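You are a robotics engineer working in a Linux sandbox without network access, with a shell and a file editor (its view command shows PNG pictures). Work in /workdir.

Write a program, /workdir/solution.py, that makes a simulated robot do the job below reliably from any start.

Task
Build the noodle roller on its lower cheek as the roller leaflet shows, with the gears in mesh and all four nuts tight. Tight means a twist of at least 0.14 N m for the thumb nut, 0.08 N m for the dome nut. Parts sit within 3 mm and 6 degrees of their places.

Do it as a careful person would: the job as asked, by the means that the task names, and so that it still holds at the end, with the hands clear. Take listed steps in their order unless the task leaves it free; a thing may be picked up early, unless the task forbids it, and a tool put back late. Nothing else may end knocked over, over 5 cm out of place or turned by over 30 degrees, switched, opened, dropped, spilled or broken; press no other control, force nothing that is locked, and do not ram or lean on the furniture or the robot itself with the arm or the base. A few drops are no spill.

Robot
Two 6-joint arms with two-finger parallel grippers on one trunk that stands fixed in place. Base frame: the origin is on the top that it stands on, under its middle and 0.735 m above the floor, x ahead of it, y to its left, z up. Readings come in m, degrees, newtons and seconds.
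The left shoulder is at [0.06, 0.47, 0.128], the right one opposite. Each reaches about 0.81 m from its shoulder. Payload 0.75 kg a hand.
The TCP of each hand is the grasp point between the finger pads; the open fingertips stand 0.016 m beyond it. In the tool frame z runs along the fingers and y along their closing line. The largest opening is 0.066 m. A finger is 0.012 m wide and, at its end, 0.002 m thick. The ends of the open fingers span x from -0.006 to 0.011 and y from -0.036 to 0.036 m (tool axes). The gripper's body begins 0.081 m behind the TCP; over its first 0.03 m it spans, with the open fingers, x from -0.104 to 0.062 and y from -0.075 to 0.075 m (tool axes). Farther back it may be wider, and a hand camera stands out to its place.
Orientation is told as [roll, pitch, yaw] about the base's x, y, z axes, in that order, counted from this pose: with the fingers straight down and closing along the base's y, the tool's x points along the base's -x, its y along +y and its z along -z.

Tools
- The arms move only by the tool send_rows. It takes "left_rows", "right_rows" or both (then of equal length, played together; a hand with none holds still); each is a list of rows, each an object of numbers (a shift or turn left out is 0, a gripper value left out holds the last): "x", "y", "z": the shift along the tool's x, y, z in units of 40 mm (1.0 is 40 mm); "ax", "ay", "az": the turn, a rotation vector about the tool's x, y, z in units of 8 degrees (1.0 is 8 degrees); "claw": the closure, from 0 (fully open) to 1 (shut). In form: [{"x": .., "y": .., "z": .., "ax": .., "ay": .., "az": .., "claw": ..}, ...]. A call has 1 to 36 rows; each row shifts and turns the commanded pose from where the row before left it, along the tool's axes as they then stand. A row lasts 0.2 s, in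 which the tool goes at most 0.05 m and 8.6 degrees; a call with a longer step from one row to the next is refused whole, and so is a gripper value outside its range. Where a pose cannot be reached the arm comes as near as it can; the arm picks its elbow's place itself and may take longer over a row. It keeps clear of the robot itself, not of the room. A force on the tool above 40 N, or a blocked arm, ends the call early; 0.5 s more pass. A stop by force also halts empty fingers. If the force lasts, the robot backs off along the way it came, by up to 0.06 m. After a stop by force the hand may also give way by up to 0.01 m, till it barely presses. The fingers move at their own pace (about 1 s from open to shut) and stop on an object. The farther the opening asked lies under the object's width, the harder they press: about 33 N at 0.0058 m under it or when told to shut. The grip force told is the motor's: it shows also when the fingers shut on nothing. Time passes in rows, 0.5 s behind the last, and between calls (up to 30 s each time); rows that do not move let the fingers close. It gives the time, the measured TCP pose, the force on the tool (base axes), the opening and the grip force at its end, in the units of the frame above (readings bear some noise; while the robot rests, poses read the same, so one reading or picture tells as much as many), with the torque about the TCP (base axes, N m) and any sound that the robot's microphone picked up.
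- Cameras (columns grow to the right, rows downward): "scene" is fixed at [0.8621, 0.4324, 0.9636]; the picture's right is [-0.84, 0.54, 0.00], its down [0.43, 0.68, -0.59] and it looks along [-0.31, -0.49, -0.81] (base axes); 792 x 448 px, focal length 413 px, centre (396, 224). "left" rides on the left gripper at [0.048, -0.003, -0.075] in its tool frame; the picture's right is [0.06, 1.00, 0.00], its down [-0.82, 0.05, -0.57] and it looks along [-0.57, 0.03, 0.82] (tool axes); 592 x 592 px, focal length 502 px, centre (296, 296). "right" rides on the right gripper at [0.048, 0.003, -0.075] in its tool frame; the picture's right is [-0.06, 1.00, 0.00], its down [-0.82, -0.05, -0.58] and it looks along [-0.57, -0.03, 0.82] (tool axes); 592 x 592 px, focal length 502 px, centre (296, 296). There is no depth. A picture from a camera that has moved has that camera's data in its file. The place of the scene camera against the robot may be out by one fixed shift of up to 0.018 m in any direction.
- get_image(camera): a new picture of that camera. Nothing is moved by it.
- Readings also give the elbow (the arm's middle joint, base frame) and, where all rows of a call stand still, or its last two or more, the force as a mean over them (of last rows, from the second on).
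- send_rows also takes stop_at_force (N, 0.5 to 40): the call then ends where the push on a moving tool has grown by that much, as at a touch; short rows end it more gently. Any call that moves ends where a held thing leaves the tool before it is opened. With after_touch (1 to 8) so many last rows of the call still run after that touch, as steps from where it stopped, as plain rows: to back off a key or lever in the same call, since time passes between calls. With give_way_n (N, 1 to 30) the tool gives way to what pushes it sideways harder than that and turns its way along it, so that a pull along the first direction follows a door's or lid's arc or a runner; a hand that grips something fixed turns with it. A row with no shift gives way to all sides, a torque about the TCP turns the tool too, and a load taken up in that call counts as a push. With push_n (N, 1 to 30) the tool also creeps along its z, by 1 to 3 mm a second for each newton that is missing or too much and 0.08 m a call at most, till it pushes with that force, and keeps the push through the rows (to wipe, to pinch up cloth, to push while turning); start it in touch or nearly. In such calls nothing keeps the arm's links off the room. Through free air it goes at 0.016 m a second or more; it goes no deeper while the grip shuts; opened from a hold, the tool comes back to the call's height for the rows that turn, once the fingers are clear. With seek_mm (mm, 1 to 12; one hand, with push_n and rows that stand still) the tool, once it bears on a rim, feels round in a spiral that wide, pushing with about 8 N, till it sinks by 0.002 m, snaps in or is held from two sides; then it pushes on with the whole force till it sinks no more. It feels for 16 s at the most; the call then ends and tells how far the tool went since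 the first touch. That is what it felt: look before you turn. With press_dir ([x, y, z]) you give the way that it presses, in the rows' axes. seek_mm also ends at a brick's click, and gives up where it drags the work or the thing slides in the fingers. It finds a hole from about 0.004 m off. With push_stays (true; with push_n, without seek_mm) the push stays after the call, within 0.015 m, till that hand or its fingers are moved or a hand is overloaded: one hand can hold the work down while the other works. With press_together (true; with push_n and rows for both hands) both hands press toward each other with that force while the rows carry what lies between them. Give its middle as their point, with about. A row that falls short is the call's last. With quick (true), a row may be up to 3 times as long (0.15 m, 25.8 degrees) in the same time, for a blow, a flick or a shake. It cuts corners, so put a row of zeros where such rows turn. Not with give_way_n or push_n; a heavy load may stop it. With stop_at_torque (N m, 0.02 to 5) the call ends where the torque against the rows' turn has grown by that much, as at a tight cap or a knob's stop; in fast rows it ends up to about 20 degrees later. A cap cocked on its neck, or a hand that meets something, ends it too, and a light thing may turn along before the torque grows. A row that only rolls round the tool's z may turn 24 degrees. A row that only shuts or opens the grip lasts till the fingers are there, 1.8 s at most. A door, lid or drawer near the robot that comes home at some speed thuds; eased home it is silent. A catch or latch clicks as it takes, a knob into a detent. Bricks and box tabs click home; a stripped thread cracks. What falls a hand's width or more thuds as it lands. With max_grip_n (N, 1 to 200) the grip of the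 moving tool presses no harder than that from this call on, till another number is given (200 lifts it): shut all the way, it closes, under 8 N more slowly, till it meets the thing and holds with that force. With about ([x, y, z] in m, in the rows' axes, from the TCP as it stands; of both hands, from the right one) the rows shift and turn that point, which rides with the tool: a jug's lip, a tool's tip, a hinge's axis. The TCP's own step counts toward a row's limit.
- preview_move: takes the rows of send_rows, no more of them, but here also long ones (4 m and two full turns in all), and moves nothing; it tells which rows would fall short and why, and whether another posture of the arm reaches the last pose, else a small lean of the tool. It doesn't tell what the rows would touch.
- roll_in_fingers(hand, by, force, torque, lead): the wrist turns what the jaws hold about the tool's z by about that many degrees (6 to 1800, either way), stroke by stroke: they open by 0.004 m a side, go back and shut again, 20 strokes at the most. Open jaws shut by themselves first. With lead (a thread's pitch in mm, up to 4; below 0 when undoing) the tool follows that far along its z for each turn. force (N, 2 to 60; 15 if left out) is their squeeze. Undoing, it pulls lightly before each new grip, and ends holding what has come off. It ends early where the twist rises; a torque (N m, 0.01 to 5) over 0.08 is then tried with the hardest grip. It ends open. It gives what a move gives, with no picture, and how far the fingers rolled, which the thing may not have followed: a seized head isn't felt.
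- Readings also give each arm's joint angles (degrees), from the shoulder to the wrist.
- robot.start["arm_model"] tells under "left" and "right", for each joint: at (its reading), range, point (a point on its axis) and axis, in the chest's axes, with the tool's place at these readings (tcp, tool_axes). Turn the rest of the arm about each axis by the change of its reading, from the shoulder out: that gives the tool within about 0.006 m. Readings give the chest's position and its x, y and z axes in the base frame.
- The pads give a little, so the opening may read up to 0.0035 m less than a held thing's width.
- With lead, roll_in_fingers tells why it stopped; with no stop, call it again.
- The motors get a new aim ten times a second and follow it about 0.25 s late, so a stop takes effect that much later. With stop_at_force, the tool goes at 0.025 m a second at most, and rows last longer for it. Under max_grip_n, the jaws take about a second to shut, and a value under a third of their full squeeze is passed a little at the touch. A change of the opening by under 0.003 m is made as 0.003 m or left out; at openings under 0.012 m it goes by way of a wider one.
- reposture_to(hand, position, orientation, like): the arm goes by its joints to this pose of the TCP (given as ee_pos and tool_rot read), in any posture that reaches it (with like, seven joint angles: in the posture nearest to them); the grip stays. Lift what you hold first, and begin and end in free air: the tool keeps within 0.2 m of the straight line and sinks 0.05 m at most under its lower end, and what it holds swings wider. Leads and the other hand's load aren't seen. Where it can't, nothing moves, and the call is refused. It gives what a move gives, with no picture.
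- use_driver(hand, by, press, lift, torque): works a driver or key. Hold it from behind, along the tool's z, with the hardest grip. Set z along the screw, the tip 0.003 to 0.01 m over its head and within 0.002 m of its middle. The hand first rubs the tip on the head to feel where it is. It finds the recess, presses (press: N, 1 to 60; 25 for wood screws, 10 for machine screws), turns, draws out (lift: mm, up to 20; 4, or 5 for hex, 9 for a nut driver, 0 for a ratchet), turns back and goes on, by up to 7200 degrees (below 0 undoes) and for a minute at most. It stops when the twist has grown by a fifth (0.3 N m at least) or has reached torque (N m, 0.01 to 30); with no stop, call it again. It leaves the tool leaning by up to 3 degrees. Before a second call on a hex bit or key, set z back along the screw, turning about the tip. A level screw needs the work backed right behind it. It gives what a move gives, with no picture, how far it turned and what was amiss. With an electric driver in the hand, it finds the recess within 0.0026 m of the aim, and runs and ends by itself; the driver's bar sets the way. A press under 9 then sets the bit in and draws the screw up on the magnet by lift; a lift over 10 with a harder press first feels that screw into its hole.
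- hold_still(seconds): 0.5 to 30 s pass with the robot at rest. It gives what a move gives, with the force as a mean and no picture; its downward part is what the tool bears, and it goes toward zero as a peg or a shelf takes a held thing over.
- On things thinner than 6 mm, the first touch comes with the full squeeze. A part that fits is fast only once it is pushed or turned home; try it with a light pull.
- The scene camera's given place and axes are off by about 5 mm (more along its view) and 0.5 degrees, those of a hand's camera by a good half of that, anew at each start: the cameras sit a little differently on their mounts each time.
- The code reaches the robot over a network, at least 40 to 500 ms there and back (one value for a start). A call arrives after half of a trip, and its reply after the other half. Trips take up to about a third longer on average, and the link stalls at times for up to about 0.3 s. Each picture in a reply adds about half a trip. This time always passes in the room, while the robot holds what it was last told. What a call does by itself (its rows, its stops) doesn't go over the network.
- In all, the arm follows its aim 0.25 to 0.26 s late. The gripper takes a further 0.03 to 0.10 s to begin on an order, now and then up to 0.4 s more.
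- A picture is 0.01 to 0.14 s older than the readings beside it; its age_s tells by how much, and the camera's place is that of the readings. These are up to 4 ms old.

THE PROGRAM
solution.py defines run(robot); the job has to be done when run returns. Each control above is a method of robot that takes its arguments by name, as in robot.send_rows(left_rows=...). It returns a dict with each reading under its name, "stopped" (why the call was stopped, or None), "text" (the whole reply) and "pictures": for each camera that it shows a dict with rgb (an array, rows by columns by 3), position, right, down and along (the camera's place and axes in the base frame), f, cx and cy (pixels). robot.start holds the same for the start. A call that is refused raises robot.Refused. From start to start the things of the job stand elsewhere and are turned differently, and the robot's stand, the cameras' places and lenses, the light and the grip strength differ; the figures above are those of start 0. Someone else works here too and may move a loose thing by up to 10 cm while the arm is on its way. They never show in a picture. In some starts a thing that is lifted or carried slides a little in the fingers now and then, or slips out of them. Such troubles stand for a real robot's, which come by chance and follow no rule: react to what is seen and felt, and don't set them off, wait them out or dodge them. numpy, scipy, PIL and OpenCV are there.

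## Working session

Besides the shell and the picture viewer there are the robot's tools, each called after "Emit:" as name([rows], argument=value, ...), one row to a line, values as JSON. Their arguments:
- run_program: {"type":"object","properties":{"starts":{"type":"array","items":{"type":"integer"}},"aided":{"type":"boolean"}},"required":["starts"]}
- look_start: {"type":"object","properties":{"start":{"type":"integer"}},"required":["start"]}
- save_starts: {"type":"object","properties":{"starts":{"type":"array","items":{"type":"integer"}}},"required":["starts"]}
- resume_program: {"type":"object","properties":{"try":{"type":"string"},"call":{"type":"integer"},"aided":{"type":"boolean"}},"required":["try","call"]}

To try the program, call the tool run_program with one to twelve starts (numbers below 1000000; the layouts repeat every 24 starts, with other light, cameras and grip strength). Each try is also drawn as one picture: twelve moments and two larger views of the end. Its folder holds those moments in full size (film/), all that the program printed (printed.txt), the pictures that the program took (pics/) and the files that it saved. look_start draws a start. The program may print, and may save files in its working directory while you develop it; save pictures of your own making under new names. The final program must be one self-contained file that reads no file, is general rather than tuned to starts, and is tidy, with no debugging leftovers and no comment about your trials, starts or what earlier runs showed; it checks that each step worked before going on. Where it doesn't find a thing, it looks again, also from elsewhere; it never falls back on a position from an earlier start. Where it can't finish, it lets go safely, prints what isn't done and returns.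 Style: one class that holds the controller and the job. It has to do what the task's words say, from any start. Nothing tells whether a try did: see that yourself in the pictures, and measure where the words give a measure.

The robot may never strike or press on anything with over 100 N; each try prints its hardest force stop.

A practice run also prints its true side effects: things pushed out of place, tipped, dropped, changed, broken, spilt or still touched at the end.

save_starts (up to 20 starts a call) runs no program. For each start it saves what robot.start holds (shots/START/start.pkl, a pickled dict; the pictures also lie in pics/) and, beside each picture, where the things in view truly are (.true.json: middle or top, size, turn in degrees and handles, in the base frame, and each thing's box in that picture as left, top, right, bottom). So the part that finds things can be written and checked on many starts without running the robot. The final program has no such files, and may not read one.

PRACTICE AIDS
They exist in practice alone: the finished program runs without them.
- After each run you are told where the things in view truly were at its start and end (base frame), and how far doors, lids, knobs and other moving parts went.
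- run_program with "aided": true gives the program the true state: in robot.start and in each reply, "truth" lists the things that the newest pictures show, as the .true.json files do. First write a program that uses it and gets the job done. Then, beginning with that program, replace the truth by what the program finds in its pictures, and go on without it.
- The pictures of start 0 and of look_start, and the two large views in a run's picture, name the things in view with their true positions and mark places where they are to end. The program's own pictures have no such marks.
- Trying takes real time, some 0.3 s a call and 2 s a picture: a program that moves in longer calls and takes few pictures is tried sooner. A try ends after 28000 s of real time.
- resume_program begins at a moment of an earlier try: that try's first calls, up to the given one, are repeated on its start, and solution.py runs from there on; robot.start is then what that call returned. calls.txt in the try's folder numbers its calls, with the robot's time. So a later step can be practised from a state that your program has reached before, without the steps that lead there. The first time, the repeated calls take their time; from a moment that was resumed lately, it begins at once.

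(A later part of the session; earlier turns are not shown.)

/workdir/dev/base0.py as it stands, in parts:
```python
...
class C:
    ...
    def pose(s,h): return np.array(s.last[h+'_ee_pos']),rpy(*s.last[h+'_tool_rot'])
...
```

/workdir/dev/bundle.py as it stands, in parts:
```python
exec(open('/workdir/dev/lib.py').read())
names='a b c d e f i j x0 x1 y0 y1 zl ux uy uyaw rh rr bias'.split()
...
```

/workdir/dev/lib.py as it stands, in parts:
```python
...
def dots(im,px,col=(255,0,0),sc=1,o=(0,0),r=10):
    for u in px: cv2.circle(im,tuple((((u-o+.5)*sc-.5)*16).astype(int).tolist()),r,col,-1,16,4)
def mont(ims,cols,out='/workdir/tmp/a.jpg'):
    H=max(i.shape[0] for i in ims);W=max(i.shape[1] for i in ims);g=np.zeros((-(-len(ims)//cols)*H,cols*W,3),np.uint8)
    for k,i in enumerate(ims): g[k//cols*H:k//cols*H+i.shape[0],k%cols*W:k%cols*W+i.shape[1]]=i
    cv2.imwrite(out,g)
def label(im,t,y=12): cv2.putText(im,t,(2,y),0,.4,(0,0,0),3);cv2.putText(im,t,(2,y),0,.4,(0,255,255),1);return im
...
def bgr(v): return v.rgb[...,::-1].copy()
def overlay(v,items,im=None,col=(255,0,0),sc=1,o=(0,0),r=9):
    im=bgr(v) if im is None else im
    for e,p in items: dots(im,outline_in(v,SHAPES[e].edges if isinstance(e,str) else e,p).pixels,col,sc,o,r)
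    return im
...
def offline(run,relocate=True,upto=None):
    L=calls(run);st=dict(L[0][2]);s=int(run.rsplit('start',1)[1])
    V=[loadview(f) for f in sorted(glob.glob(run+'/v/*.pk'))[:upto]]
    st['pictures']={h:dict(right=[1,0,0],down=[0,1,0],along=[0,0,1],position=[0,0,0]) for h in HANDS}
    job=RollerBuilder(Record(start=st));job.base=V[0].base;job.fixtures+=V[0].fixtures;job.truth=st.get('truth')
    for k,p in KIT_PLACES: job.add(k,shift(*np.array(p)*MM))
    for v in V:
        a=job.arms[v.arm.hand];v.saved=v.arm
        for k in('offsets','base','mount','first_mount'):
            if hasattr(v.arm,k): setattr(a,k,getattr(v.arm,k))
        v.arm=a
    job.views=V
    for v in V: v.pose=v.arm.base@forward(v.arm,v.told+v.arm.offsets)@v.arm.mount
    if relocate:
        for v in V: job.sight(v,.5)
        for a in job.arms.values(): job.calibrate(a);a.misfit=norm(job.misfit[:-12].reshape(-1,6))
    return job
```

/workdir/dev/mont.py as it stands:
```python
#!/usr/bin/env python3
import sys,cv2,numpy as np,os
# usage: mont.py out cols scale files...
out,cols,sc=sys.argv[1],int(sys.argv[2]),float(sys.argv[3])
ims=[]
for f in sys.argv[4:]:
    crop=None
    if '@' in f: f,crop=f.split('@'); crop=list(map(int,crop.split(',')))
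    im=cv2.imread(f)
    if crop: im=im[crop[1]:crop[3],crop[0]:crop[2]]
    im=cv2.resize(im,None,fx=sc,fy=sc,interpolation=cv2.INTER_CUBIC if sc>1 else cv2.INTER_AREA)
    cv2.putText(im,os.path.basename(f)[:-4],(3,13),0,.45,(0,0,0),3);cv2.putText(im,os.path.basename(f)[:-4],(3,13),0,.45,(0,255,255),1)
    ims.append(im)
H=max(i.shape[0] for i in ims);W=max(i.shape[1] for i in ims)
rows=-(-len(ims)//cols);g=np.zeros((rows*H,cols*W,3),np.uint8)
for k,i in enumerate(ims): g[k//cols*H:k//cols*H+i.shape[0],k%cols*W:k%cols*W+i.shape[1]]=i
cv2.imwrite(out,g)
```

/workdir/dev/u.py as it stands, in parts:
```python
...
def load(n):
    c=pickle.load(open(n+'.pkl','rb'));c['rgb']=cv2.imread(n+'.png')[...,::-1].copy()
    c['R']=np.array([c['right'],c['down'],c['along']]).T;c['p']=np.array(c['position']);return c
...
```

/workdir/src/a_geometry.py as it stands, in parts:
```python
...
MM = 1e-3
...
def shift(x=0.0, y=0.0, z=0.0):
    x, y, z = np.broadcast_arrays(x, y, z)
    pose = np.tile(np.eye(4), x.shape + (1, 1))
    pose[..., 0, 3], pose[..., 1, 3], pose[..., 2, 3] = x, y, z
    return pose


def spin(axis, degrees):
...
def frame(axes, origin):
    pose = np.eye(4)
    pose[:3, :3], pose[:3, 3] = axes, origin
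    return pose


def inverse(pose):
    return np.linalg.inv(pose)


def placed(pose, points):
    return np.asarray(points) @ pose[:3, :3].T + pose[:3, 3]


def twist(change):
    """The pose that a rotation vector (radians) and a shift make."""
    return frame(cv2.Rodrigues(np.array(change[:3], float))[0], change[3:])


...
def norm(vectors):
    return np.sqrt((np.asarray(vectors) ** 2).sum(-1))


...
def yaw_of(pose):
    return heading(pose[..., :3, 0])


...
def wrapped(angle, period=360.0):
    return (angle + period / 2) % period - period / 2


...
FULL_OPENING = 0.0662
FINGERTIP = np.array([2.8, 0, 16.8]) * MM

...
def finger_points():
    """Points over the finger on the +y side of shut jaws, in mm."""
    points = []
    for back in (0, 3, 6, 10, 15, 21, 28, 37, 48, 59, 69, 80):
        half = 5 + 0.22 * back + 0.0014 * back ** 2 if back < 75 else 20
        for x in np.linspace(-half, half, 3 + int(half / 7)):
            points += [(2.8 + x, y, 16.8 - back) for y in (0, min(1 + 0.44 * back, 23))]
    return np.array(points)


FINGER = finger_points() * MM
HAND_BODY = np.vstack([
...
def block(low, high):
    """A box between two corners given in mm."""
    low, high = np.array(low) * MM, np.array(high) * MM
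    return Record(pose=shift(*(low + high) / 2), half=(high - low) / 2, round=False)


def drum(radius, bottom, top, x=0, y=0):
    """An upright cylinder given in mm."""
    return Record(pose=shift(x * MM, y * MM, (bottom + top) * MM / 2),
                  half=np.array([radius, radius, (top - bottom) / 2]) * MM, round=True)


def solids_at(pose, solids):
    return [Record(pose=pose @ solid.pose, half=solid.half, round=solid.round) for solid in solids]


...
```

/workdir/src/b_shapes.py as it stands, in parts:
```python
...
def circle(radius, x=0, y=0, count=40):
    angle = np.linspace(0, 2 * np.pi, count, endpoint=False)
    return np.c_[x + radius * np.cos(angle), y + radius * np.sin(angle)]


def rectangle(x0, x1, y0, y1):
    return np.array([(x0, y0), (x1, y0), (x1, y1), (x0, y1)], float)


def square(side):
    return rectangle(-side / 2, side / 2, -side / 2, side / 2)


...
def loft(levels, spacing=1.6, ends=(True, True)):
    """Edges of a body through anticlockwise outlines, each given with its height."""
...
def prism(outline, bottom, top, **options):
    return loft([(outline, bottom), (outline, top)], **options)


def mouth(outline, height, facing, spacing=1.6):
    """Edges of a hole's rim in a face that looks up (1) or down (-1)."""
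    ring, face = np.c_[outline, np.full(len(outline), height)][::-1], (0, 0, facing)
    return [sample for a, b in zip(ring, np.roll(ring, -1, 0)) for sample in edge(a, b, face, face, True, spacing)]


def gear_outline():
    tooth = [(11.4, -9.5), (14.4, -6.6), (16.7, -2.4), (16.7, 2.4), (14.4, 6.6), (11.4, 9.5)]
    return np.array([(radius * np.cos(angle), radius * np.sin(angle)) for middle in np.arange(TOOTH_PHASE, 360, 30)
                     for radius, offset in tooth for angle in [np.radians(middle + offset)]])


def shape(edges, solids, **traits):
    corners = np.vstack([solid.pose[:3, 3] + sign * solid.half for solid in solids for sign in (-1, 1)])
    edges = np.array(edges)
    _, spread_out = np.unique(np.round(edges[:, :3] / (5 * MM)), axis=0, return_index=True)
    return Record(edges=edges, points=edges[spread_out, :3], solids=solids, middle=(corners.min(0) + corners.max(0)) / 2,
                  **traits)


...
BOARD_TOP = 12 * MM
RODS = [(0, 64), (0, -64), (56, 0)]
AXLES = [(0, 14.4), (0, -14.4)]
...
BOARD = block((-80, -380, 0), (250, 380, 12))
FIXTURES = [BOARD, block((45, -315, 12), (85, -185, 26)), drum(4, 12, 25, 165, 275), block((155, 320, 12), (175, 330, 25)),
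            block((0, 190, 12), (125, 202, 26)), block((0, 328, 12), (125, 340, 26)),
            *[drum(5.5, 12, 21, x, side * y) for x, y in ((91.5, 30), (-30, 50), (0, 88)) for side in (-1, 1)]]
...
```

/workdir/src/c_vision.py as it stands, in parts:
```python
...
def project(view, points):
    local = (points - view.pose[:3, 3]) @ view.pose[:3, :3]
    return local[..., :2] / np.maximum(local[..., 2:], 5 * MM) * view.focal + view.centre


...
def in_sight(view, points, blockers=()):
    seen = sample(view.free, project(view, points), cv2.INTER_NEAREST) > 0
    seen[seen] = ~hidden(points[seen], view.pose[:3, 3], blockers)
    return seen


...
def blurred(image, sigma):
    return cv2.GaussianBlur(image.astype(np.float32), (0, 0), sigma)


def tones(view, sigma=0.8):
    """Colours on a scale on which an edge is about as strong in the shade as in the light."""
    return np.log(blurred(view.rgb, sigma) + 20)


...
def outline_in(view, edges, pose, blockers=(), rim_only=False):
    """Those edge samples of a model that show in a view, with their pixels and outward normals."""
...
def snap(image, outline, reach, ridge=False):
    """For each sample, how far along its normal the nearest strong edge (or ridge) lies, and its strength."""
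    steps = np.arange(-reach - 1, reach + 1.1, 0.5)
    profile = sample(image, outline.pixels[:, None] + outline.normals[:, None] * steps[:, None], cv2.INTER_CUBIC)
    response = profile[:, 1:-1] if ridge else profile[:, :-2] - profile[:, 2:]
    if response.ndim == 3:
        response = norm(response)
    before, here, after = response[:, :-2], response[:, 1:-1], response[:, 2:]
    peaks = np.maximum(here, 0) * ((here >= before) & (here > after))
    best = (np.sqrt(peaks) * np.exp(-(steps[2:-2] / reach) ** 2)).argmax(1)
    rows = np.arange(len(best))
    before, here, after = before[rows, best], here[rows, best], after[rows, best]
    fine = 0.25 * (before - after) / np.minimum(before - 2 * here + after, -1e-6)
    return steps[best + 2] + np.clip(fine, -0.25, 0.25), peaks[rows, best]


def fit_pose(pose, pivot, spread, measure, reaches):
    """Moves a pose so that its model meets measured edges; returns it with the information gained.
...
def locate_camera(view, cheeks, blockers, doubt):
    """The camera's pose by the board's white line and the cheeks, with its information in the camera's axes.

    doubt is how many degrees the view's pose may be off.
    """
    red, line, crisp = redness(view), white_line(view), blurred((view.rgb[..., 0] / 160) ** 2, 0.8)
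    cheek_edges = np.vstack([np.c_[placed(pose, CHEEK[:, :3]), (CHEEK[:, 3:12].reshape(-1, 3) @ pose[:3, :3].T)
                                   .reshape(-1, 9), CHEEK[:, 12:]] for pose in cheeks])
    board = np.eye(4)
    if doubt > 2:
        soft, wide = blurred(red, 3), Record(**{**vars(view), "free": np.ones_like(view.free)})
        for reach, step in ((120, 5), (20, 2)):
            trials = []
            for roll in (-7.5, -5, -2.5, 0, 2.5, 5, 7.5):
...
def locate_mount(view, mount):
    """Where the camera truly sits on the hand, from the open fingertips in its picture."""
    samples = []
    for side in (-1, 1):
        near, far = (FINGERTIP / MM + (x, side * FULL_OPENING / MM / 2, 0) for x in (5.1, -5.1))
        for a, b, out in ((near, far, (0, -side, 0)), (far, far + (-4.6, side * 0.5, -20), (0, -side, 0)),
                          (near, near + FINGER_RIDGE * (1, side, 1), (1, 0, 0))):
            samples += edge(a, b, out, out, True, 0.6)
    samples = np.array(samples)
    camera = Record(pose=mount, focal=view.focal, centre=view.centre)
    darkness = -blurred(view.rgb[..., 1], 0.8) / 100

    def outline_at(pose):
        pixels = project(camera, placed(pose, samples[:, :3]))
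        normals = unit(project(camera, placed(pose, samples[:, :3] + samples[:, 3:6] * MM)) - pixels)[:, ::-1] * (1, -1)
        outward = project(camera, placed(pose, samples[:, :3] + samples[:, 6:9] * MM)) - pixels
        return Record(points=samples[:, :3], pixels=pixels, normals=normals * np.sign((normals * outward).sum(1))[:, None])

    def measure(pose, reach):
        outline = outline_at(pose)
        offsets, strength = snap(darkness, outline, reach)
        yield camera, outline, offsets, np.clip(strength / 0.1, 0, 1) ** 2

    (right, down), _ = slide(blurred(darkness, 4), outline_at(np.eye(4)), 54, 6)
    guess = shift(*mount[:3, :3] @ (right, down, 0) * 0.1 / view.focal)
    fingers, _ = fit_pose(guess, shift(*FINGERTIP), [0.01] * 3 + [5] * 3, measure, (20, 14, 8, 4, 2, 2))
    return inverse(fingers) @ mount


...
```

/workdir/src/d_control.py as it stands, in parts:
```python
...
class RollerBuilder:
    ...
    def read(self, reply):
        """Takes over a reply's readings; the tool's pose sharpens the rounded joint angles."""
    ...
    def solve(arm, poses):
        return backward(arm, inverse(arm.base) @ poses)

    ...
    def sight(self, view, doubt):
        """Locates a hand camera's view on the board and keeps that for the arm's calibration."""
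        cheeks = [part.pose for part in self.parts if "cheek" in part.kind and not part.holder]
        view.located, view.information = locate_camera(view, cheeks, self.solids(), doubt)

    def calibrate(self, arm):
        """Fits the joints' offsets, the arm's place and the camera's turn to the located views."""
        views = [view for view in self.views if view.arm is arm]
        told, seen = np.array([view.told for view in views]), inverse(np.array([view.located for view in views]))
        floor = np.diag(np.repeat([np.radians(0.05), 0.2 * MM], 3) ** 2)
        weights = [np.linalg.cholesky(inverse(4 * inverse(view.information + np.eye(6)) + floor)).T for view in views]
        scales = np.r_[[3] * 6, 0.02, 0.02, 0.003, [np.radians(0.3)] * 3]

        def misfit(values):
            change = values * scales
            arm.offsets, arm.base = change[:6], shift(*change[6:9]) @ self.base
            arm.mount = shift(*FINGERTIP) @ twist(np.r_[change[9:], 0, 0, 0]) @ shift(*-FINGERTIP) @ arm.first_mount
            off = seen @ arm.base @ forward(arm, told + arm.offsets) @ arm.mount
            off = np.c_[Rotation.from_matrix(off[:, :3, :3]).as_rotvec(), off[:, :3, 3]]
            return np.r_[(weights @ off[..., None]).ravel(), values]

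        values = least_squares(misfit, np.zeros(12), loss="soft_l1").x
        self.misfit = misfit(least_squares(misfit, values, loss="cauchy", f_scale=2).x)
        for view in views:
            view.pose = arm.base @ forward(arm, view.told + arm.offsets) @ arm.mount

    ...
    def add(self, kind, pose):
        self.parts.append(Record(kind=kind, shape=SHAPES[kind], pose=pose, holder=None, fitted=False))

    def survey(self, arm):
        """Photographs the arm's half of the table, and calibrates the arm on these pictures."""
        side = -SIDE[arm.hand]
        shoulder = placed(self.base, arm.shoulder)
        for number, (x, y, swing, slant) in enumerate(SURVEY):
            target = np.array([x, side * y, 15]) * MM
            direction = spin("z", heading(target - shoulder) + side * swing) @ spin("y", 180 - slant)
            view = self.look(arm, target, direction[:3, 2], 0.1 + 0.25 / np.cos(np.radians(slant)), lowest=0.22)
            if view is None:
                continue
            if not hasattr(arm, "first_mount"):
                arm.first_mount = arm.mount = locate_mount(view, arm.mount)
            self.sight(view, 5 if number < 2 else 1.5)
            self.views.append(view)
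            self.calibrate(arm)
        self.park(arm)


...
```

```bash
cd /workdir; python3 - <<'E'
s=open('src/a_geometry.py').read()
s=s.replace('np.array([2.8, 0, 16.8]) * MM','np.array([3.4, 0, 16.5]) * MM').replace('points += [(2.8 + x, y, 16.8 - back) for','points += [(x, y, -back) for').replace('FINGER = finger_points() * MM','FINGER = FINGERTIP + finger_points() * MM').replace('of shut jaws, in mm.','of shut jaws, in mm from its tip.')
open('src/a_geometry.py','w').write(s)
s=open('src/c_vision.py').read()
s=s.replace('''def tones(view, sigma=0.8):
    """Colours on a scale on which an edge is about as strong in the shade as in the light."""
    return np.log(blurred(view.rgb, sigma) + 20)
''','''def light(view, sigma=0.8):
    """Colours on a linear scale, on which a blurred edge keeps its place."""
    return blurred(cv2.LUT(view.rgb, (np.arange(256, dtype=np.float32) / 255) ** 2.2), sigma)
''')
s=s.replace('blurred((view.rgb[..., 0] / 160) ** 2, 0.8)','light(view)[..., 0] * 3')
s=s.replace('''        response = norm(response)
''','''        response = norm(response / (profile.mean(1, keepdims=True) + 0.012))
''')
s=s.replace('darkness = -blurred(view.rgb[..., 1], 0.8) / 100','darkness = -np.sqrt(light(view)[..., 1]) * 3')
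open('src/c_vision.py','w').write(s)
s=open('src/d_control.py').read()
s=s.replace('''            if not hasattr(arm, "first_mount"):
                arm.first_mount = arm.mount = locate_mount(view, arm.mount)
''','''            mounts.append(locate_mount(view, given_mount))
            arm.first_mount = np.median(mounts, axis=0)
''').replace('''        shoulder = placed(self.base, arm.shoulder)
''','''        shoulder, given_mount, mounts = placed(self.base, arm.shoulder), arm.mount, []
''').replace('[np.radians(0.3)] * 3','[np.radians(0.15)] * 3')
open('src/d_control.py','w').write(s)
s=open('dev/lib.py').read()
s=s.replace('''    if relocate:
''','''    if relocate:
        if '/009_' in run or '/010_' in run:
            S=pickle.load(open(f'/workdir/shots/{s}/start.pkl','rb'));j0=RollerBuilder(Record(start=S))
            for h,a in job.arms.items():
                ms=np.array([locate_mount(v,j0.arms[h].mount) for v in V[:28] if v.arm is a]);a.first_mount=np.median(ms,0);a.mdev=norm(ms[:,:3,3]-a.first_mount[:3,3])*1e3
            for v in V: job.sight(v,1.5)
            for a in job.arms.values(): job.calibrate(a)
''')
s+='''
def cached(run):
    f=run+'/cache.pk'
    if not os.path.exists(f):
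        job=offline(run);pickle.dump(({h:{k:getattr(a,k) for k in('offsets','base','mount','first_mount')} for h,a in job.arms.items()},[v.pose for v in job.views]),open(f,'wb'));return job
    job=offline(run,False);A,P=pickle.load(open(f,'rb'))
    for h in A: vars(job.arms[h]).update(A[h])
    for v,p in zip(job.views,P): v.pose=p
    return job
def trueK(job,th=None):
    T=[t for t in job.truth if t['name'] in('upper cheek','short roller','long roller')];P=np.array([t['centre'][:2] for t in T])
    Q=np.array([{'u':(61,265),'s':(60,-290),'l':(60,-210)}[t['name'][0]] for t in T])*MM
    p,q=(P-P.mean(0))@[1,1j],(Q-Q.mean(0))@[1,1j]
    return shift(*Q.mean(0))@spin('z',np.angle((q*p.conj()).sum(),deg=True))@shift(*-P.mean(0))
def crop(v,p,r,size=220,items=(),gamma=1):
    c=project(v,p);R=r*v.focal/norm(p-v.pose[:3,3]);sc=size/2/R;o=c-R
    im=cv2.warpAffine(bgr(v),np.array([[sc,0,(.5-o[0])*sc-.5],[0,sc,(.5-o[1])*sc-.5]]),(size,size),flags=cv2.INTER_CUBIC)
    im=(255*(im/255)**gamma).astype(np.uint8)
    return overlay(v,items,im,(0,0,255),sc,o,6)
'''
open('dev/lib.py','w').write(s)
E
cat > tmp/t.py <<'E'
exec(open('dev/lib.py').read())
C={}
for r in sorted(glob.glob('runs/009*')+glob.glob('runs/010*')):
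    job=cached(r)
    if hasattr(job.arms['left'],'misfit'): print(r,[(np.percentile(a.misfit,[50,90,100]),np.percentile(a.mdev,[50,100]),round(a.base[2,3]*1e3,1).item()) for a in job.arms.values()])
    K=trueK(job)
    for t in job.truth:
        p=placed(K,t['centre'])
        if 'roller' in t['name']: p[2]=t['foot_top_z'][1]-.02
        for v in job.views[28:]:
            if norm(p-v.pose[:3,3])<.17 and norm(project(v,p)-(296,240))<90: C.setdefault((t['name'],t['tilt']>20),[]).append(label(crop(v,p,.042 if t['name']=='crank' else .03 if 'roller' in t['name'] else .02,gamma=.7),f"{r[14:]} T{t['tilt']}"))
    for v in job.views[28:]:
        for rod in RODS:
            p=np.r_[rod,135]*MM
            if norm(p-v.pose[:3,3])<.17 and norm(project(v,p)-(296,240))<90 and v.pose[2,2]>-.8: C.setdefault(('rod',0),[]).append(crop(v,p,.02))
print({k:len(c) for k,c in C.items()})
rng=np.random.default_rng(0);ims=[]
for k,n in ((('bush',0),2),(('bush',1),5),(('thumb nut',0),2),(('thumb nut',1),6),(('gear',0),2),(('gear',1),2),(('crank',0),4),(('crank',1),4),(('long roller',0),3),(('short roller',0),3),(('rod',0),2)): ims+=[C[k][i] for i in rng.permutation(len(C[k]))[:n]]
mont(ims,7)
E
python3 tmp/t.py | sed 's/array//g'
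```

```text
runs/009_start0 [(([1.86, 2.57, 3.53]), ([0.03, 0.07]), -0.3), (([1.6 , 2.47, 5.41]), ([0.04, 0.06]), -1.2)]
runs/009_start5 [(([0.57, 0.88, 1.43]), ([0.03, 0.07]), -0.5), (([0.79, 1.79, 3.62]), ([0.08, 0.19]), 0.3)]
runs/010_start1 [(([0.89, 1.19, 1.8 ]), ([0.04, 1.26]), 1.2), (([1.16, 1.75, 6.33]), ([0.03, 0.08]), 0.6)]
runs/010_start10 [(([0.88, 1.83, 3.13]), ([0.04, 0.15]), -0.3), (([0.91, 1.47, 7.93]), ([0.04, 0.14]), -0.4)]
runs/010_start11 [(([0.94, 2.01, 2.14]), ([0.04, 0.12]), -1.3), (([0.57, 1.01, 1.39]), ([0.05, 2.81]), -0.5)]
runs/010_start15 [(([1.01, 1.43, 3.25]), ([0.03, 0.06]), -0.5), (([0.58, 0.99, 5.86]), ([0.04, 4.68]), -0.3)]
runs/010_start19 [(([1.29, 2.31, 2.51]), ([0.06, 0.24]), -1.6), (([0.84, 1.23, 1.49]), ([0.06, 0.16]), -0.8)]
runs/010_start2 [(([1.76, 3.54, 3.71]), ([0.48, 8.49]), -0.8), (([2.34, 4.97, 5.73]), ([0.04, 0.12]), -2.0)]
runs/010_start21 [(([1.39, 1.77, 2.05]), ([0.09, 3.83]), -0.1), (([1.3 , 2.93, 7.89]), ([0.14, 0.94]), -0.5)]
runs/010_start22 [(([1.03, 1.93, 2.11]), ([0.05, 1.96]), -0.4), (([1.06, 1.9 , 6.61]), ([0.05, 0.08]), -1.1)]
runs/010_start23 [(([0.9 , 1.6 , 1.87]), ([0.1 , 1.26]), -1.5), (([1.43, 2.86, 8.15]), ([0.15, 0.54]), 1.3)]
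runs/010_start3 [(([1.02, 1.97, 3.24]), ([0.05, 0.13]), -1.0), (([1.33, 2.4 , 6.55]), ([0.03, 0.08]), -1.2)]
runs/010_start4 [(([1.58, 3.  , 3.38]), ([0.23, 0.59]), -2.0), (([0.58, 1.27, 6.68]), ([0.04, 0.09]), -0.7)]
runs/010_start7 [(([1.61, 2.22, 3.34]), ([0.05, 0.18]), -1.7), (([1.87, 4.54, 6.51]), ([0.03, 0.11]), -1.4)]
{('bush', True): 12, ('bush', False): 18, ('crank', False): 6, ('thumb nut', True): 18, ('rod', 0): 14, ('gear', True): 16, ('crank', True): 6, ('short roller', False): 10, ('thumb nut', False): 12, ('gear', False): 4, ('long roller', False): 12}
```

View /workdir/tmp/a.jpg

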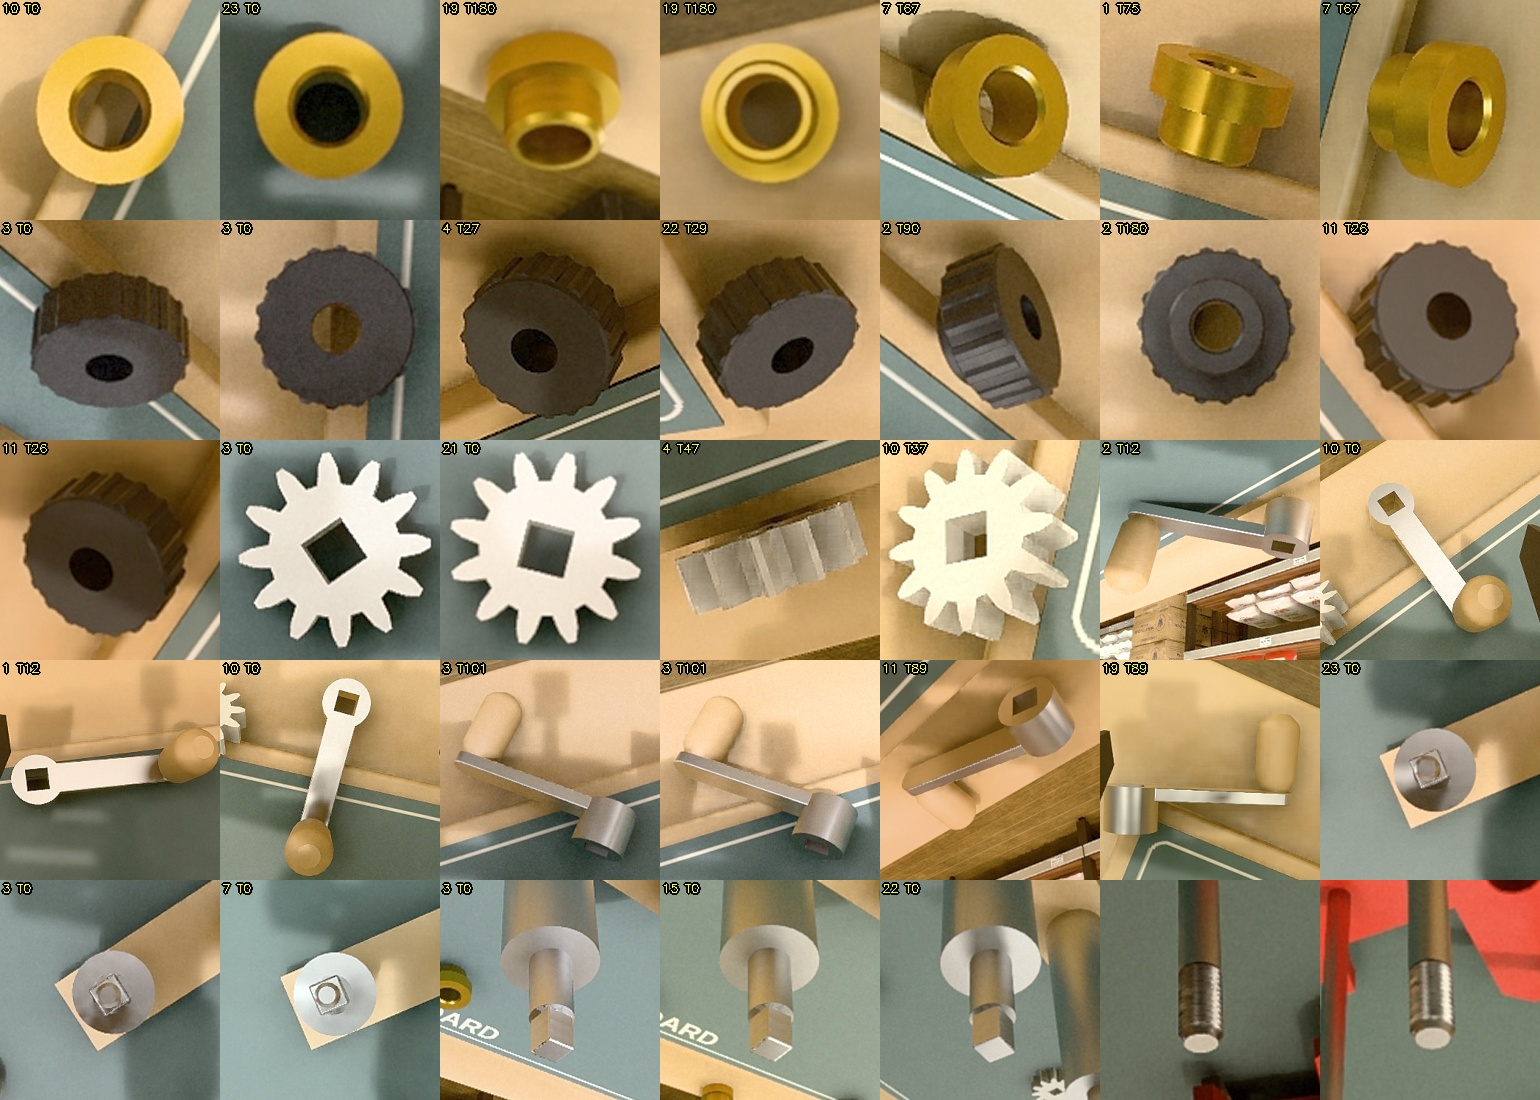

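```bash
cd /workdir; cat >> src/c_vision.py <<'E'


def closeups(views, point, radius, sharpness):
    """Cut-outs round a point, at no more than so many pixels to the millimetre, the nearest first."""
    found = []
    for view in sorted(views, key=lambda view: norm(point - view.pose[:3, 3])):
        depth = placed(inverse(view.pose), point)[2]
        if depth < 0.03:
            continue
        middle, half = project(view, point), 1.2 * radius * view.focal / depth + 8
        (left, top), (right, bottom) = np.clip([middle - half, middle + half], 0, view.free.shape[::-1]).astype(int)
        free = view.free[top:bottom, left:right]
        if min(free.shape) < 16 or free.sum() < 0.15 * min(4 * half ** 2, view.free.size):
            continue
        zoom = min(1.0, sharpness * depth / MM / view.focal)
        rgb, free = (cv2.resize(image, None, fx=zoom, fy=zoom, interpolation=cv2.INTER_AREA)
                     for image in (view.rgb[top:bottom, left:right], free))
        found.append(Record(rgb=rgb, free=free, pose=view.pose, focal=view.focal * zoom,
                            centre=(view.centre - (left, top) + 0.5) * zoom - 0.5))
        found[-1].light = light(found[-1])
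    return found


def fit_shape(shape, pose, views, spread, reaches, blockers=(), pivot=None):
    """The pose at which a part's edges meet those in the close-ups."""
    def measure(pose, reach):
        solids = solids_at(pose, shape.solids) + list(blockers)
        for view in views:
            outline = outline_in(view, shape.edges, pose, solids)
            offsets, strength = snap(view.light, outline, reach)
            yield view, outline, offsets, np.clip(strength / 0.2, 0, 1) ** 2 * np.clip(outline.lengths / 4, 0, 1)

    return fit_pose(pose, shift(*placed(pose, shape.middle)) if pivot is None else pivot, spread, measure, reaches)[0]
E
cat > dev/dims.py <<'E'
exec(open('/workdir/dev/lib.py').read())
def ring(r,z,f=1,x=0,y=0): return mouth(circle(r,x,y,24),z,f)
def lathe(pr,x=0,y=0,n=40,**k): return loft([(circle(r,x,y,n),z) for r,z in pr],**k)
def gearo(p): return np.array([(r*np.cos(a),r*np.sin(a)) for m in p.ph+np.arange(0,360,30) for r,o in [(p.r0,-p.a0),(p.r1,-p.a1),(p.r2,-p.a2),(p.r2,p.a2),(p.r1,p.a1),(p.r0,p.a0)] for a in [np.radians(m+o)]])
def roller(p,long):
    e=prism(circle(p.r),p.z0,p.z1)+prism(circle(p.rj,count=24),p.z1,p.z2)+loft([(square(p.s),p.z2),(square(p.s),p.z3-p.c),(square(p.s-2*p.c),p.z3)])
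    if long: e+=lathe([(p.rt,p.z3),(p.rt,p.z4-p.ct),(p.rt-p.ct,p.z4)],n=16)
    return shape(e,[drum(p.r,p.z0,p.z1),drum(p.rj,p.z1,p.z2),block((-p.s/2,-p.s/2,p.z2),(p.s/2,p.s/2,p.z3-p.c))]+([drum(p.rt,p.z3,p.z4-p.ct)] if long else []))
D={'bush':(dict(r=12.5,z1=9,z2=16,rs=8.5,c=.9,rb=7,rb2=6.3,zb=15.2,rb3=6.5),lambda p:shape(prism(circle(p.r),p.z1,p.z2)+lathe([(p.rs-p.c,0),(p.rs,p.c),(p.rs,p.z1)])+ring(p.rb,p.z2)+ring(p.rb3,0,-1),[drum(p.r,p.z1,p.z2),drum(p.rs,p.c,p.z1)])),
'thumb nut':(dict(r=13.2,z1=3,z2=15,rs=8,rb=4.2,rb3=4.6),lambda p:shape(prism(circle(p.r),p.z1,p.z2)+prism(circle(p.rs),0,p.z1)+ring(p.rb,p.z2)+ring(p.rb3,0,-1),[drum(p.r,p.z1,p.z2),drum(p.rs,0,p.z1)])),
'gear':(dict(ph=0,r0=11.4,a0=9,r1=14.4,a1=6.6,r2=16.7,a2=2.4,s=8.8,z=10),lambda p:shape(prism(gearo(p),0,p.z)+mouth(square(p.s),p.z,1),[drum(15,0,p.z)])),
'crank':(dict(r=9,z1=11,z2=15,w=5,l=57,x=56,rk=8,rk0=4,zk0=20,zk1=41,zk=46,s=8.8),lambda p:shape(prism(circle(p.r),0,p.z2)+prism(rectangle(7,p.l,-p.w,p.w),p.z1,p.z2)+lathe([(p.rk0,p.z2),(p.rk,p.zk0),(p.rk,p.zk1),(p.rk0,p.zk)],p.x)+mouth(square(p.s),p.z2,1)+mouth(square(p.s),0,-1),[drum(p.r,0,p.z2),block((7,-p.w,p.z1),(p.l,p.w,p.z2)),drum(p.rk,p.zk0,p.zk1,p.x)])),
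'spacer sleeve':(dict(r=8,z=99,rb=4.6),lambda p:shape(prism(circle(p.r),0,p.z)+ring(p.rb,p.z),[drum(p.r,0,p.z)])),
'short roller':(dict(r=14,z0=12,z1=96,rj=6,z2=122,s=8.2,c=.5,z3=134),lambda p:roller(p,0)),
'long roller':(dict(r=14,z0=12,z1=96,rj=6,z2=122,s=8.2,c=.5,z3=148,rt=3,ct=1,z4=159),lambda p:roller(p,1)),
'rods':(dict(y=64,x=56,r=4,z=144,c=1.2,h=14.4,rh=9.6),lambda p:shape(sum([lathe([(p.r,120),(p.r,p.z-p.c),(p.r-p.c,p.z)],x,y,24,ends=(False,True)) for x,y in((0,p.y),(0,-p.y),(p.x,0))],[])+ring(p.rh,22,1,0,p.h)+ring(p.rh,22,1,0,-p.h),[drum(p.r,22,p.z-p.c,*r) for r in RODS])),
'holes':(dict(y=64,x=56,r=4.6,h=14.4,rh=9.6),lambda p:shape(sum([ring(r,36,1,30+x,265+y) for x,y,r in((0,p.y,p.r),(0,-p.y,p.r),(p.x,0,p.r),(0,p.h,p.rh),(0,-p.h,p.rh))],[]),[drum(1,0,1)])),
}
items={k:[] for k in D};sizes={}
for r in sorted(glob.glob('runs/010*')):
    job=cached(r);K=trueK(job)
    for t in job.truth:
        n=t['name'];sizes.setdefault(n,set()).add((*t['size'],*t['foot_top_z'])) if t['tilt']<1 else 0
        if n not in sys.argv[1:]: continue
        p=placed(K,t['centre']);sh=D[n][1](Record(**D[n][0]));tall='roller' in n or 'sleeve' in n;q=p+[0,0,.04*tall]
        V=closeups([v for v in job.views[28:] if norm(q-v.pose[:3,3])<.23],q,.1 if tall else .05,4)
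        if len(V)<2: continue
        V+=closeups(job.views[:28],q,.1 if tall else .05,4)[:4];V=[v for v in V if in_sight(v,q[None])[0]]
        yaw=t['yaw']+yaw_of(K);mid=np.array([27.5*(n=='crank'),0,{'bush':8,'thumb nut':7.5,'gear':5,'crank':23,'spacer sleeve':49.5,'short roller':67,'long roller':79.5}[n]])*MM;best=(-1,)
        for az in ([0] if t['tilt'] in(0,180) else range(0,360,30 if n!='crank' else 90)):
            P=shift(*p)@spin('z',yaw+az)@spin('y',t['tilt'])@spin('z',-az)@shift(*-mid);P=fit_shape(sh,P,V,[.2,.2,3,1,1,.3] if tall else [10,10,10,2,2,2],(6,4,3,2),[BOARD])
            sc=sum((lambda o:((abs(o[0])<.8)&(o[1]>.1)).sum())(snap(v.light,outline_in(v,sh.edges,P,solids_at(P,sh.solids)),3)) for v in V)
            if sc>best[0]: best=(sc,P)
        items[n].append(Record(V=V,P=best[1],fix=[1e2]*5+[1e9 if t['tilt']==0 and tall else 1e2]))
    for n,q,rad in(('rods',(.02,0,.1),.12),('holes',(.04,.265,.036),.09)):
        if n in sys.argv[1:]: items[n].append(Record(V=closeups(job.views,np.array(q),rad,4)[:4],P=np.eye(4),fix=[1e12]*3+[1e2,1e2,1e12]))
ims=[]
for n in sys.argv[1:]:
    p,mk=D[n];keys=list(p)
    for reach in(5,4,3,2,2,1.5):
        sh=mk(Record(**p));dE=[]
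        for k in keys:
            for h in(1e-4,-1e-4):
                e=mk(Record(**{**p,k:p[k]+h})).edges
                if len(e)==len(sh.edges): dE.append((e[:,:3]-sh.edges[:,:3])/h*1e-3);break
        lut={tuple(q):i for i,q in enumerate(sh.edges[:,:3])};H=np.eye(len(keys))*5.;b=np.zeros(len(keys))
        for a in items[n]:
            R,JX,JG=[],[],[]
            for v in a.V:
                o=outline_in(v,sh.edges,a.P,solids_at(a.P,sh.solids)+FIXTURES[:2])
                if len(o.points)<3: continue
                off,s=snap(v.light,o,reach);w=np.clip(s/.2,0,1)/(1+(off/(reach*.35))**2);idx=[lut[tuple(q)] for q in o.points];f=lambda P:((project(v,P)-o.pixels)*o.normals).sum(1)*w
                R.append(off*w);JX.append(np.array([f(placed(a.P@twist(e*1e-5),o.points))/1e-5 for e in np.eye(6)]).T);JG.append(np.array([f(placed(a.P,o.points+d[idx]))*1e3 for d in dE]).T)
            R,JX,JG=np.concatenate(R),np.vstack(JX),np.vstack(JG);a.Hi=inverse(JX.T@JX+np.diag(a.fix));a.b=JX.T@R;a.C=JX.T@JG
            H+=JG.T@JG-a.C.T@a.Hi@a.C;b+=JG.T@R-a.C.T@a.Hi@a.b
        d=np.linalg.solve(H,b)
        for k,x in zip(keys,d): p[k]+=x
        for a in items[n]: a.P=a.P@twist(a.Hi@(a.b-a.C@d))
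    print(n,len(items[n]),{k:round(float(x),2) for k,x in p.items()},sizes.get(n));sh=mk(Record(**p))
    if 'roller' in n or n in('rods','holes'): print(np.array([np.r_[a.P[:3,3]*1e3,wrapped(yaw_of(a.P),90)] for a in items[n]]).T)
    for a in items[n][:2]:
        for v in a.V[:2]:
            c=placed(a.P,{'rods':(0,.064,.138),'holes':(.03,.265,.036)}.get(n,(0,0,sh.edges[:,2].max()-.02) if sh.middle[2]>.04 else sh.middle));r=.04 if n=='crank' else .025
            im=crop(v,c,r,200,gamma=.7);R=r*v.focal/norm(c-v.pose[:3,3]);dots(im,outline_in(v,sh.edges,a.P,solids_at(a.P,sh.solids)).pixels,(255,0,0),100/R,project(v,c)-R,4);ims.append(im)
mont(ims,8)
E
time python3 dev/dims.py bush 'thumb nut' gear crank 'spacer sleeve' 'short roller' 'long roller' rods holes
```

```text
bush 22 {'r': 12.56, 'z1': 8.93, 'z2': 16.0, 'rs': 8.92, 'c': 0.88, 'rb': 7.11, 'rb2': 6.3, 'zb': 15.2, 'rb3': 6.72} {(0.025, 0.025, 0.016, 0.0, 0.016), (0.025, 0.025, 0.016, 0.012, 0.028)}
thumb nut 21 {'r': 13.51, 'z1': 3.66, 'z2': 14.83, 'rs': 7.99, 'rb': 4.35, 'rb3': 4.87} {(0.027, 0.027, 0.015, 0.012, 0.027)}
gear 11 {'ph': -0.04, 'r0': 11.57, 'a0': 10.09, 'r1': 14.87, 'a1': 6.01, 'r2': 16.72, 'a2': 2.12, 's': 8.34, 'z': 9.98} {(0.033, 0.033, 0.01, 0.012, 0.022)}
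crank 10 {'r': 9.45, 'z1': 11.14, 'z2': 15.49, 'w': 5.46, 'l': 56.76, 'x': 55.31, 'rk': 8.09, 'rk0': 4.5, 'zk0': 20.9, 'zk1': 41.31, 'zk': 45.92, 's': 8.37} {(0.073, 0.018, 0.046, 0.001, 0.047)}
spacer sleeve 26 {'r': 7.94, 'z': 98.77, 'rb': 4.57} {(0.016, 0.016, 0.099, 0.012, 0.111)}
short roller 10 {'r': 13.93, 'z0': 13.02, 'z1': 97.61, 'rj': 5.94, 'z2': 122.67, 's': 7.72, 'c': 0.57, 'z3': 134.34} {(0.028, 0.028, 0.134, 0.014, 0.148)}
[[  60.     59.83   60.11   60.29   60.47   60.17   60.2    60.46   60.     59.65]
 [-290.33 -290.13 -290.42 -289.46 -290.29 -289.87 -290.3  -289.82 -289.92 -290.22]
 [  14.12   14.15   14.18   14.07   14.04   14.17   14.16   14.3    14.29   14.24]
 [  -0.09   -0.69    0.32    0.96   -2.27   -0.33   -1.13    0.19   -1.04   -0.47]]
long roller 10 {'r': 13.96, 'z0': 12.73, 'z1': 96.68, 'rj': 5.91, 'z2': 122.5, 's': 7.71, 'c': 0.32, 'z3': 148.18, 'rt': 2.84, 'ct': 1.38, 'z4': 158.57} {(0.028, 0.028, 0.159, 0.014, 0.173)}
[[  59.92   60.12   60.13   60.22   60.3    60.2    60.32   60.18   60.21   60.22]
 [-210.31 -210.26 -210.16 -209.53 -210.16 -209.88 -210.59 -209.99 -210.08 -209.92]
 [  14.41   14.68   15.01   14.93   14.88   14.81   14.96   15.1    14.81   15.18]
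 [   1.33    2.21   -1.61   -0.82   -0.45   -1.96    0.29   -0.34   -1.25    1.32]]Traceback (most recent call last):
  File "/workdir/dev/dims.py", line 54, in <module>
    R,JX,JG=np.concatenate(R),np.vstack(JX),np.vstack(JG);a.Hi=inverse(JX.T@JX+np.diag(a.fix));a.b=JX.T@R;a.C=JX.T@JG
            ~~~~~~~~~~~~~~^^^
ValueError: need at least one array to concatenate

real	0m29.638s
user	0m28.538s
sys	0m1.228s
```

View /workdir/tmp/a.jpg

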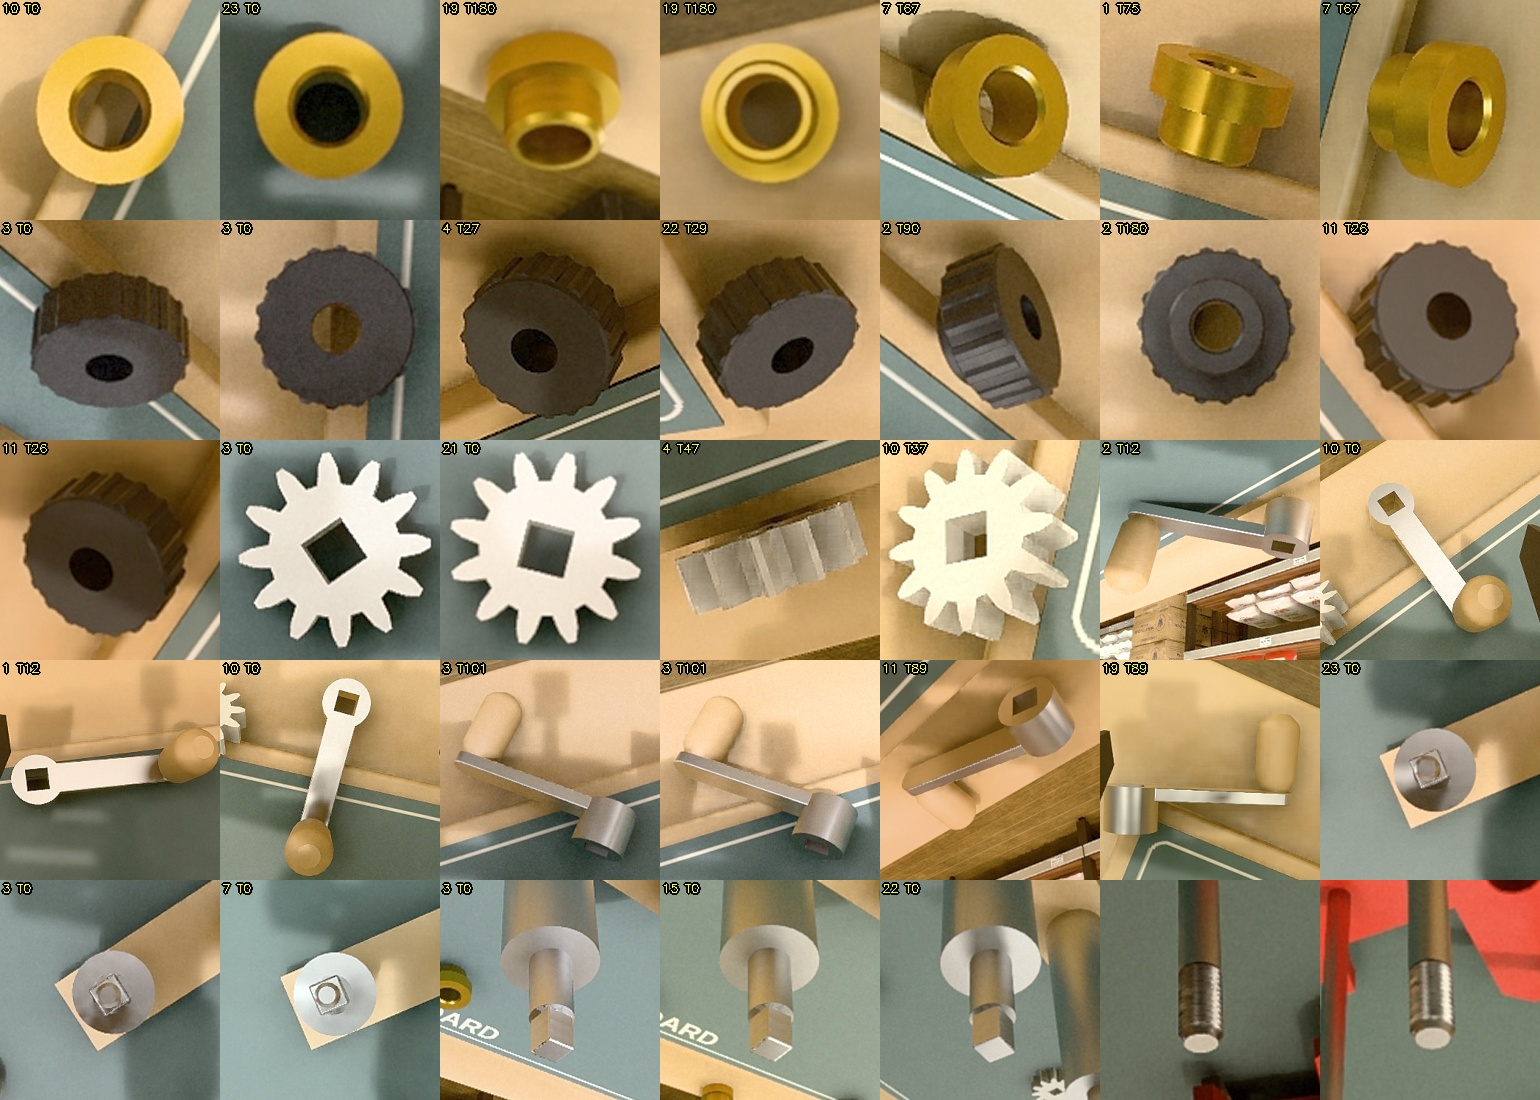

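```bash
cd /workdir; python3 - <<'E'
s=open('dev/dims.py').read()
s=s.replace("R,JX,JG=[],[],[]","R,JX,JG=[[]],[np.zeros((0,6))],[np.zeros((0,len(keys)))]").replace("closeups(job.views,np.array(q),rad,4)[:4]","closeups([v for v in job.views if in_sight(v,np.array([q]))[0]],np.array(q),rad,4)[:6]")
s=s.replace("r=9,z1=11,z2=15,w=5,l=57,x=56,rk=8,rk0=4,zk0=20,zk1=41,zk=46,s=8.8","r=9,z1=12,z2=16,w=5.5,l=58,x=56,rk=8,rk0=4.5,zk0=21,zk1=41.5,zk=46,s=8.4").replace("z1=3,z2=15,rs=8,rb=4.2","z1=4,z2=15,rs=8,rb=4.3").replace("z0=12,z1=96","z0=13,z1=98").replace("z2=122,s=8.2","z2=123,s=7.8").replace("z3=148,","z3=149,")
open('dev/dims.py','w').write(s)
E
python3 dev/dims.py 'thumb nut' crank 'short roller' 'long roller' rods holes | grep -v '^ *\[' ; cat > tmp/t.py <<'E'
exec(open('dev/lib.py').read())
for r in sorted(glob.glob('runs/010*')):
    job=cached(r);K=trueK(job);out=[]
    for t in job.truth:
        if t['name']!='gear' or t['tilt']>1: continue
        p=placed(K,t['centre']);V=closeups([v for v in job.views if in_sight(v,p[None])[0]],p,.02,4)[:3];P=shift(p[0],p[1],.012)@spin('z',t['yaw']+yaw_of(K))
        def sc(e,P): return sum((lambda o:(np.exp(-(o[0]/.8)**2)*np.minimum(o[1],.5)).sum())(snap(v.light,outline_in(v,e,P),2)) for v in V)
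        te=shape(mouth(gear_outline(),10,1),[drum(1,0,1)]);sq=np.array(mouth(square(8.4),10,1))
        Q=max([fit_shape(te,P@spin('z',a),V,[.01,.01,10,2,2,.1],(4,3,2,2)) for a in(0,15)],key=lambda Q:sc(te.edges,Q))
        out.append((round(wrapped(yaw_of(Q)-yaw_of(P),30)),max(range(-44,46),key=lambda a:sc(sq,frame(P[:3,:3],Q[:3,3])@spin('z',a)))))
    print(out,end=' ')
E
python3 tmp/t.py; python3 dev/mont.py tmp/b.jpg 1 2.5 runs/005_start0/leaf2.png@190,200,340,300; python3 dev/mont.py tmp/a.jpg 1 1 tmp/a.jpg tmp/b.jpg
```

```text
thumb nut 21 {'r': 13.51, 'z1': 4.0, 'z2': 14.98, 'rs': 8.0, 'rb': 4.36, 'rb3': 4.89} {(0.027, 0.027, 0.015, 0.012, 0.027)}
crank 10 {'r': 9.47, 'z1': 11.6, 'z2': 16.02, 'w': 5.58, 'l': 57.55, 'x': 55.21, 'rk': 8.09, 'rk0': 4.75, 'zk0': 21.5, 'zk1': 41.8, 'zk': 46.17, 's': 8.35} {(0.073, 0.018, 0.046, 0.001, 0.047)}
short roller 10 {'r': 13.94, 'z0': 13.06, 'z1': 102.11, 'rj': 5.99, 'z2': 123.11, 's': 7.65, 'c': 0.45, 'z3': 133.96} {(0.028, 0.028, 0.134, 0.014, 0.148)}
long roller 10 {'r': 13.96, 'z0': 13.24, 'z1': 98.31, 'rj': 5.91, 'z2': 123.08, 's': 7.68, 'c': 0.47, 'z3': 148.77, 'rt': 2.82, 'ct': 1.2, 'z4': 158.81} {(0.028, 0.028, 0.159, 0.014, 0.173)}
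rods 12 {'y': 63.92, 'x': 56.7, 'r': 3.76, 'z': 143.28, 'c': -0.17, 'h': 14.58, 'rh': 9.77} None
holes 12 {'y': 63.99, 'x': 58.01, 'r': 5.14, 'h': 14.6, 'rh': 9.77} None
[(0, 0), (0, 0)] [] [(0, -1)] [(0, 0), (0, 0)] [(0, 1), (0, 0)] [(0, 1), (0, 0)] [(0, 0), (0, 2)] [(0, 0)] [] [(0, 1), (0, 0)] [(0, 0)] [(0, -1)] 
```

```bash
cd /workdir; sed -i 's/z0=13,z1=98/z0=13,z1=103/g; s/y=64,x=56,r=4,z=144,c=1.2/y=64,x=58,r=3.9,z=146,c=1.3/; s/r=9,z1=12,z2=16,w=5.5,l=58,x=56/r=9.3,z1=12,z2=16,w=5.5,l=60,x=55/' dev/dims.py; sed -i 's/(56, 0)\]/(58, 0)]/; s/14\.4)/14.6)/g' src/b_shapes.py; python3 dev/dims.py crank 'short roller' 'long roller' rods && python3 dev/mont.py tmp/b.jpg 1 3 runs/005_start0/leaf2.png@130,190,400,310 && python3 dev/mont.py tmp/a.jpg 1 1 tmp/a.jpg tmp/b.jpg
```

```text
crank 10 {'r': 9.52, 'z1': 11.56, 'z2': 15.99, 'w': 5.55, 'l': 59.86, 'x': 54.99, 'rk': 8.13, 'rk0': 4.65, 'zk0': 21.72, 'zk1': 42.05, 'zk': 46.19, 's': 8.4} {(0.073, 0.018, 0.046, 0.001, 0.047)}
short roller 10 {'r': 13.97, 'z0': 13.04, 'z1': 103.41, 'rj': 6.01, 'z2': 122.97, 's': 7.63, 'c': 0.4, 'z3': 133.75} {(0.028, 0.028, 0.134, 0.014, 0.148)}
[[  60.02   59.78   60.12   60.28   60.45   60.21   60.21   60.36   60.02   59.6 ]
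 [-290.3  -290.09 -290.42 -289.49 -290.32 -289.88 -290.36 -289.97 -289.97 -290.23]
 [  14.48   14.12   14.47   14.29   14.21   14.71   14.49   14.64   14.44   14.56]
 [   0.38   -0.1     0.98    1.34   -2.3    -0.27   -1.34    0.16   -0.56   -0.4 ]]
long roller 10 {'r': 13.98, 'z0': 13.01, 'z1': 103.18, 'rj': 5.95, 'z2': 122.86, 's': 7.68, 'c': 0.51, 'z3': 148.56, 'rt': 2.83, 'ct': 1.22, 'z4': 158.57} {(0.028, 0.028, 0.159, 0.014, 0.173)}
[[  59.86   60.09   60.15   60.27   60.31   60.24   60.35   60.17   60.19   60.24]
 [-210.29 -210.21 -210.14 -209.61 -210.12 -209.85 -210.52 -209.98 -210.06 -209.89]
 [  14.69   14.58   14.68   15.52   14.45   14.8    14.72   14.73   14.63   15.07]
 [   0.9     2.32   -1.08   -0.15   -0.47   -1.48    0.3     0.29   -1.14    1.73]]
rods 12 {'y': 63.87, 'x': 58.0, 'r': 3.69, 'z': 146.61, 'c': 1.92, 'h': 14.58, 'rh': 9.78} None
[[ 0.01  0.11 -0.03  0.   -0.05 -0.24  0.02  0.06  0.12 -0.27 -0.04 -0.34]
 [-0.01 -0.18 -0.09  0.12  0.19 -0.22  0.22  0.15  0.15  0.11 -0.05  0.01]
 [ 0.    0.   -0.   -0.   -0.   -0.    0.    0.   -0.   -0.   -0.   -0.  ]
 [ 0.   -0.    0.   -0.   -0.    0.    0.    0.   -0.    0.   -0.    0.  ]]
```

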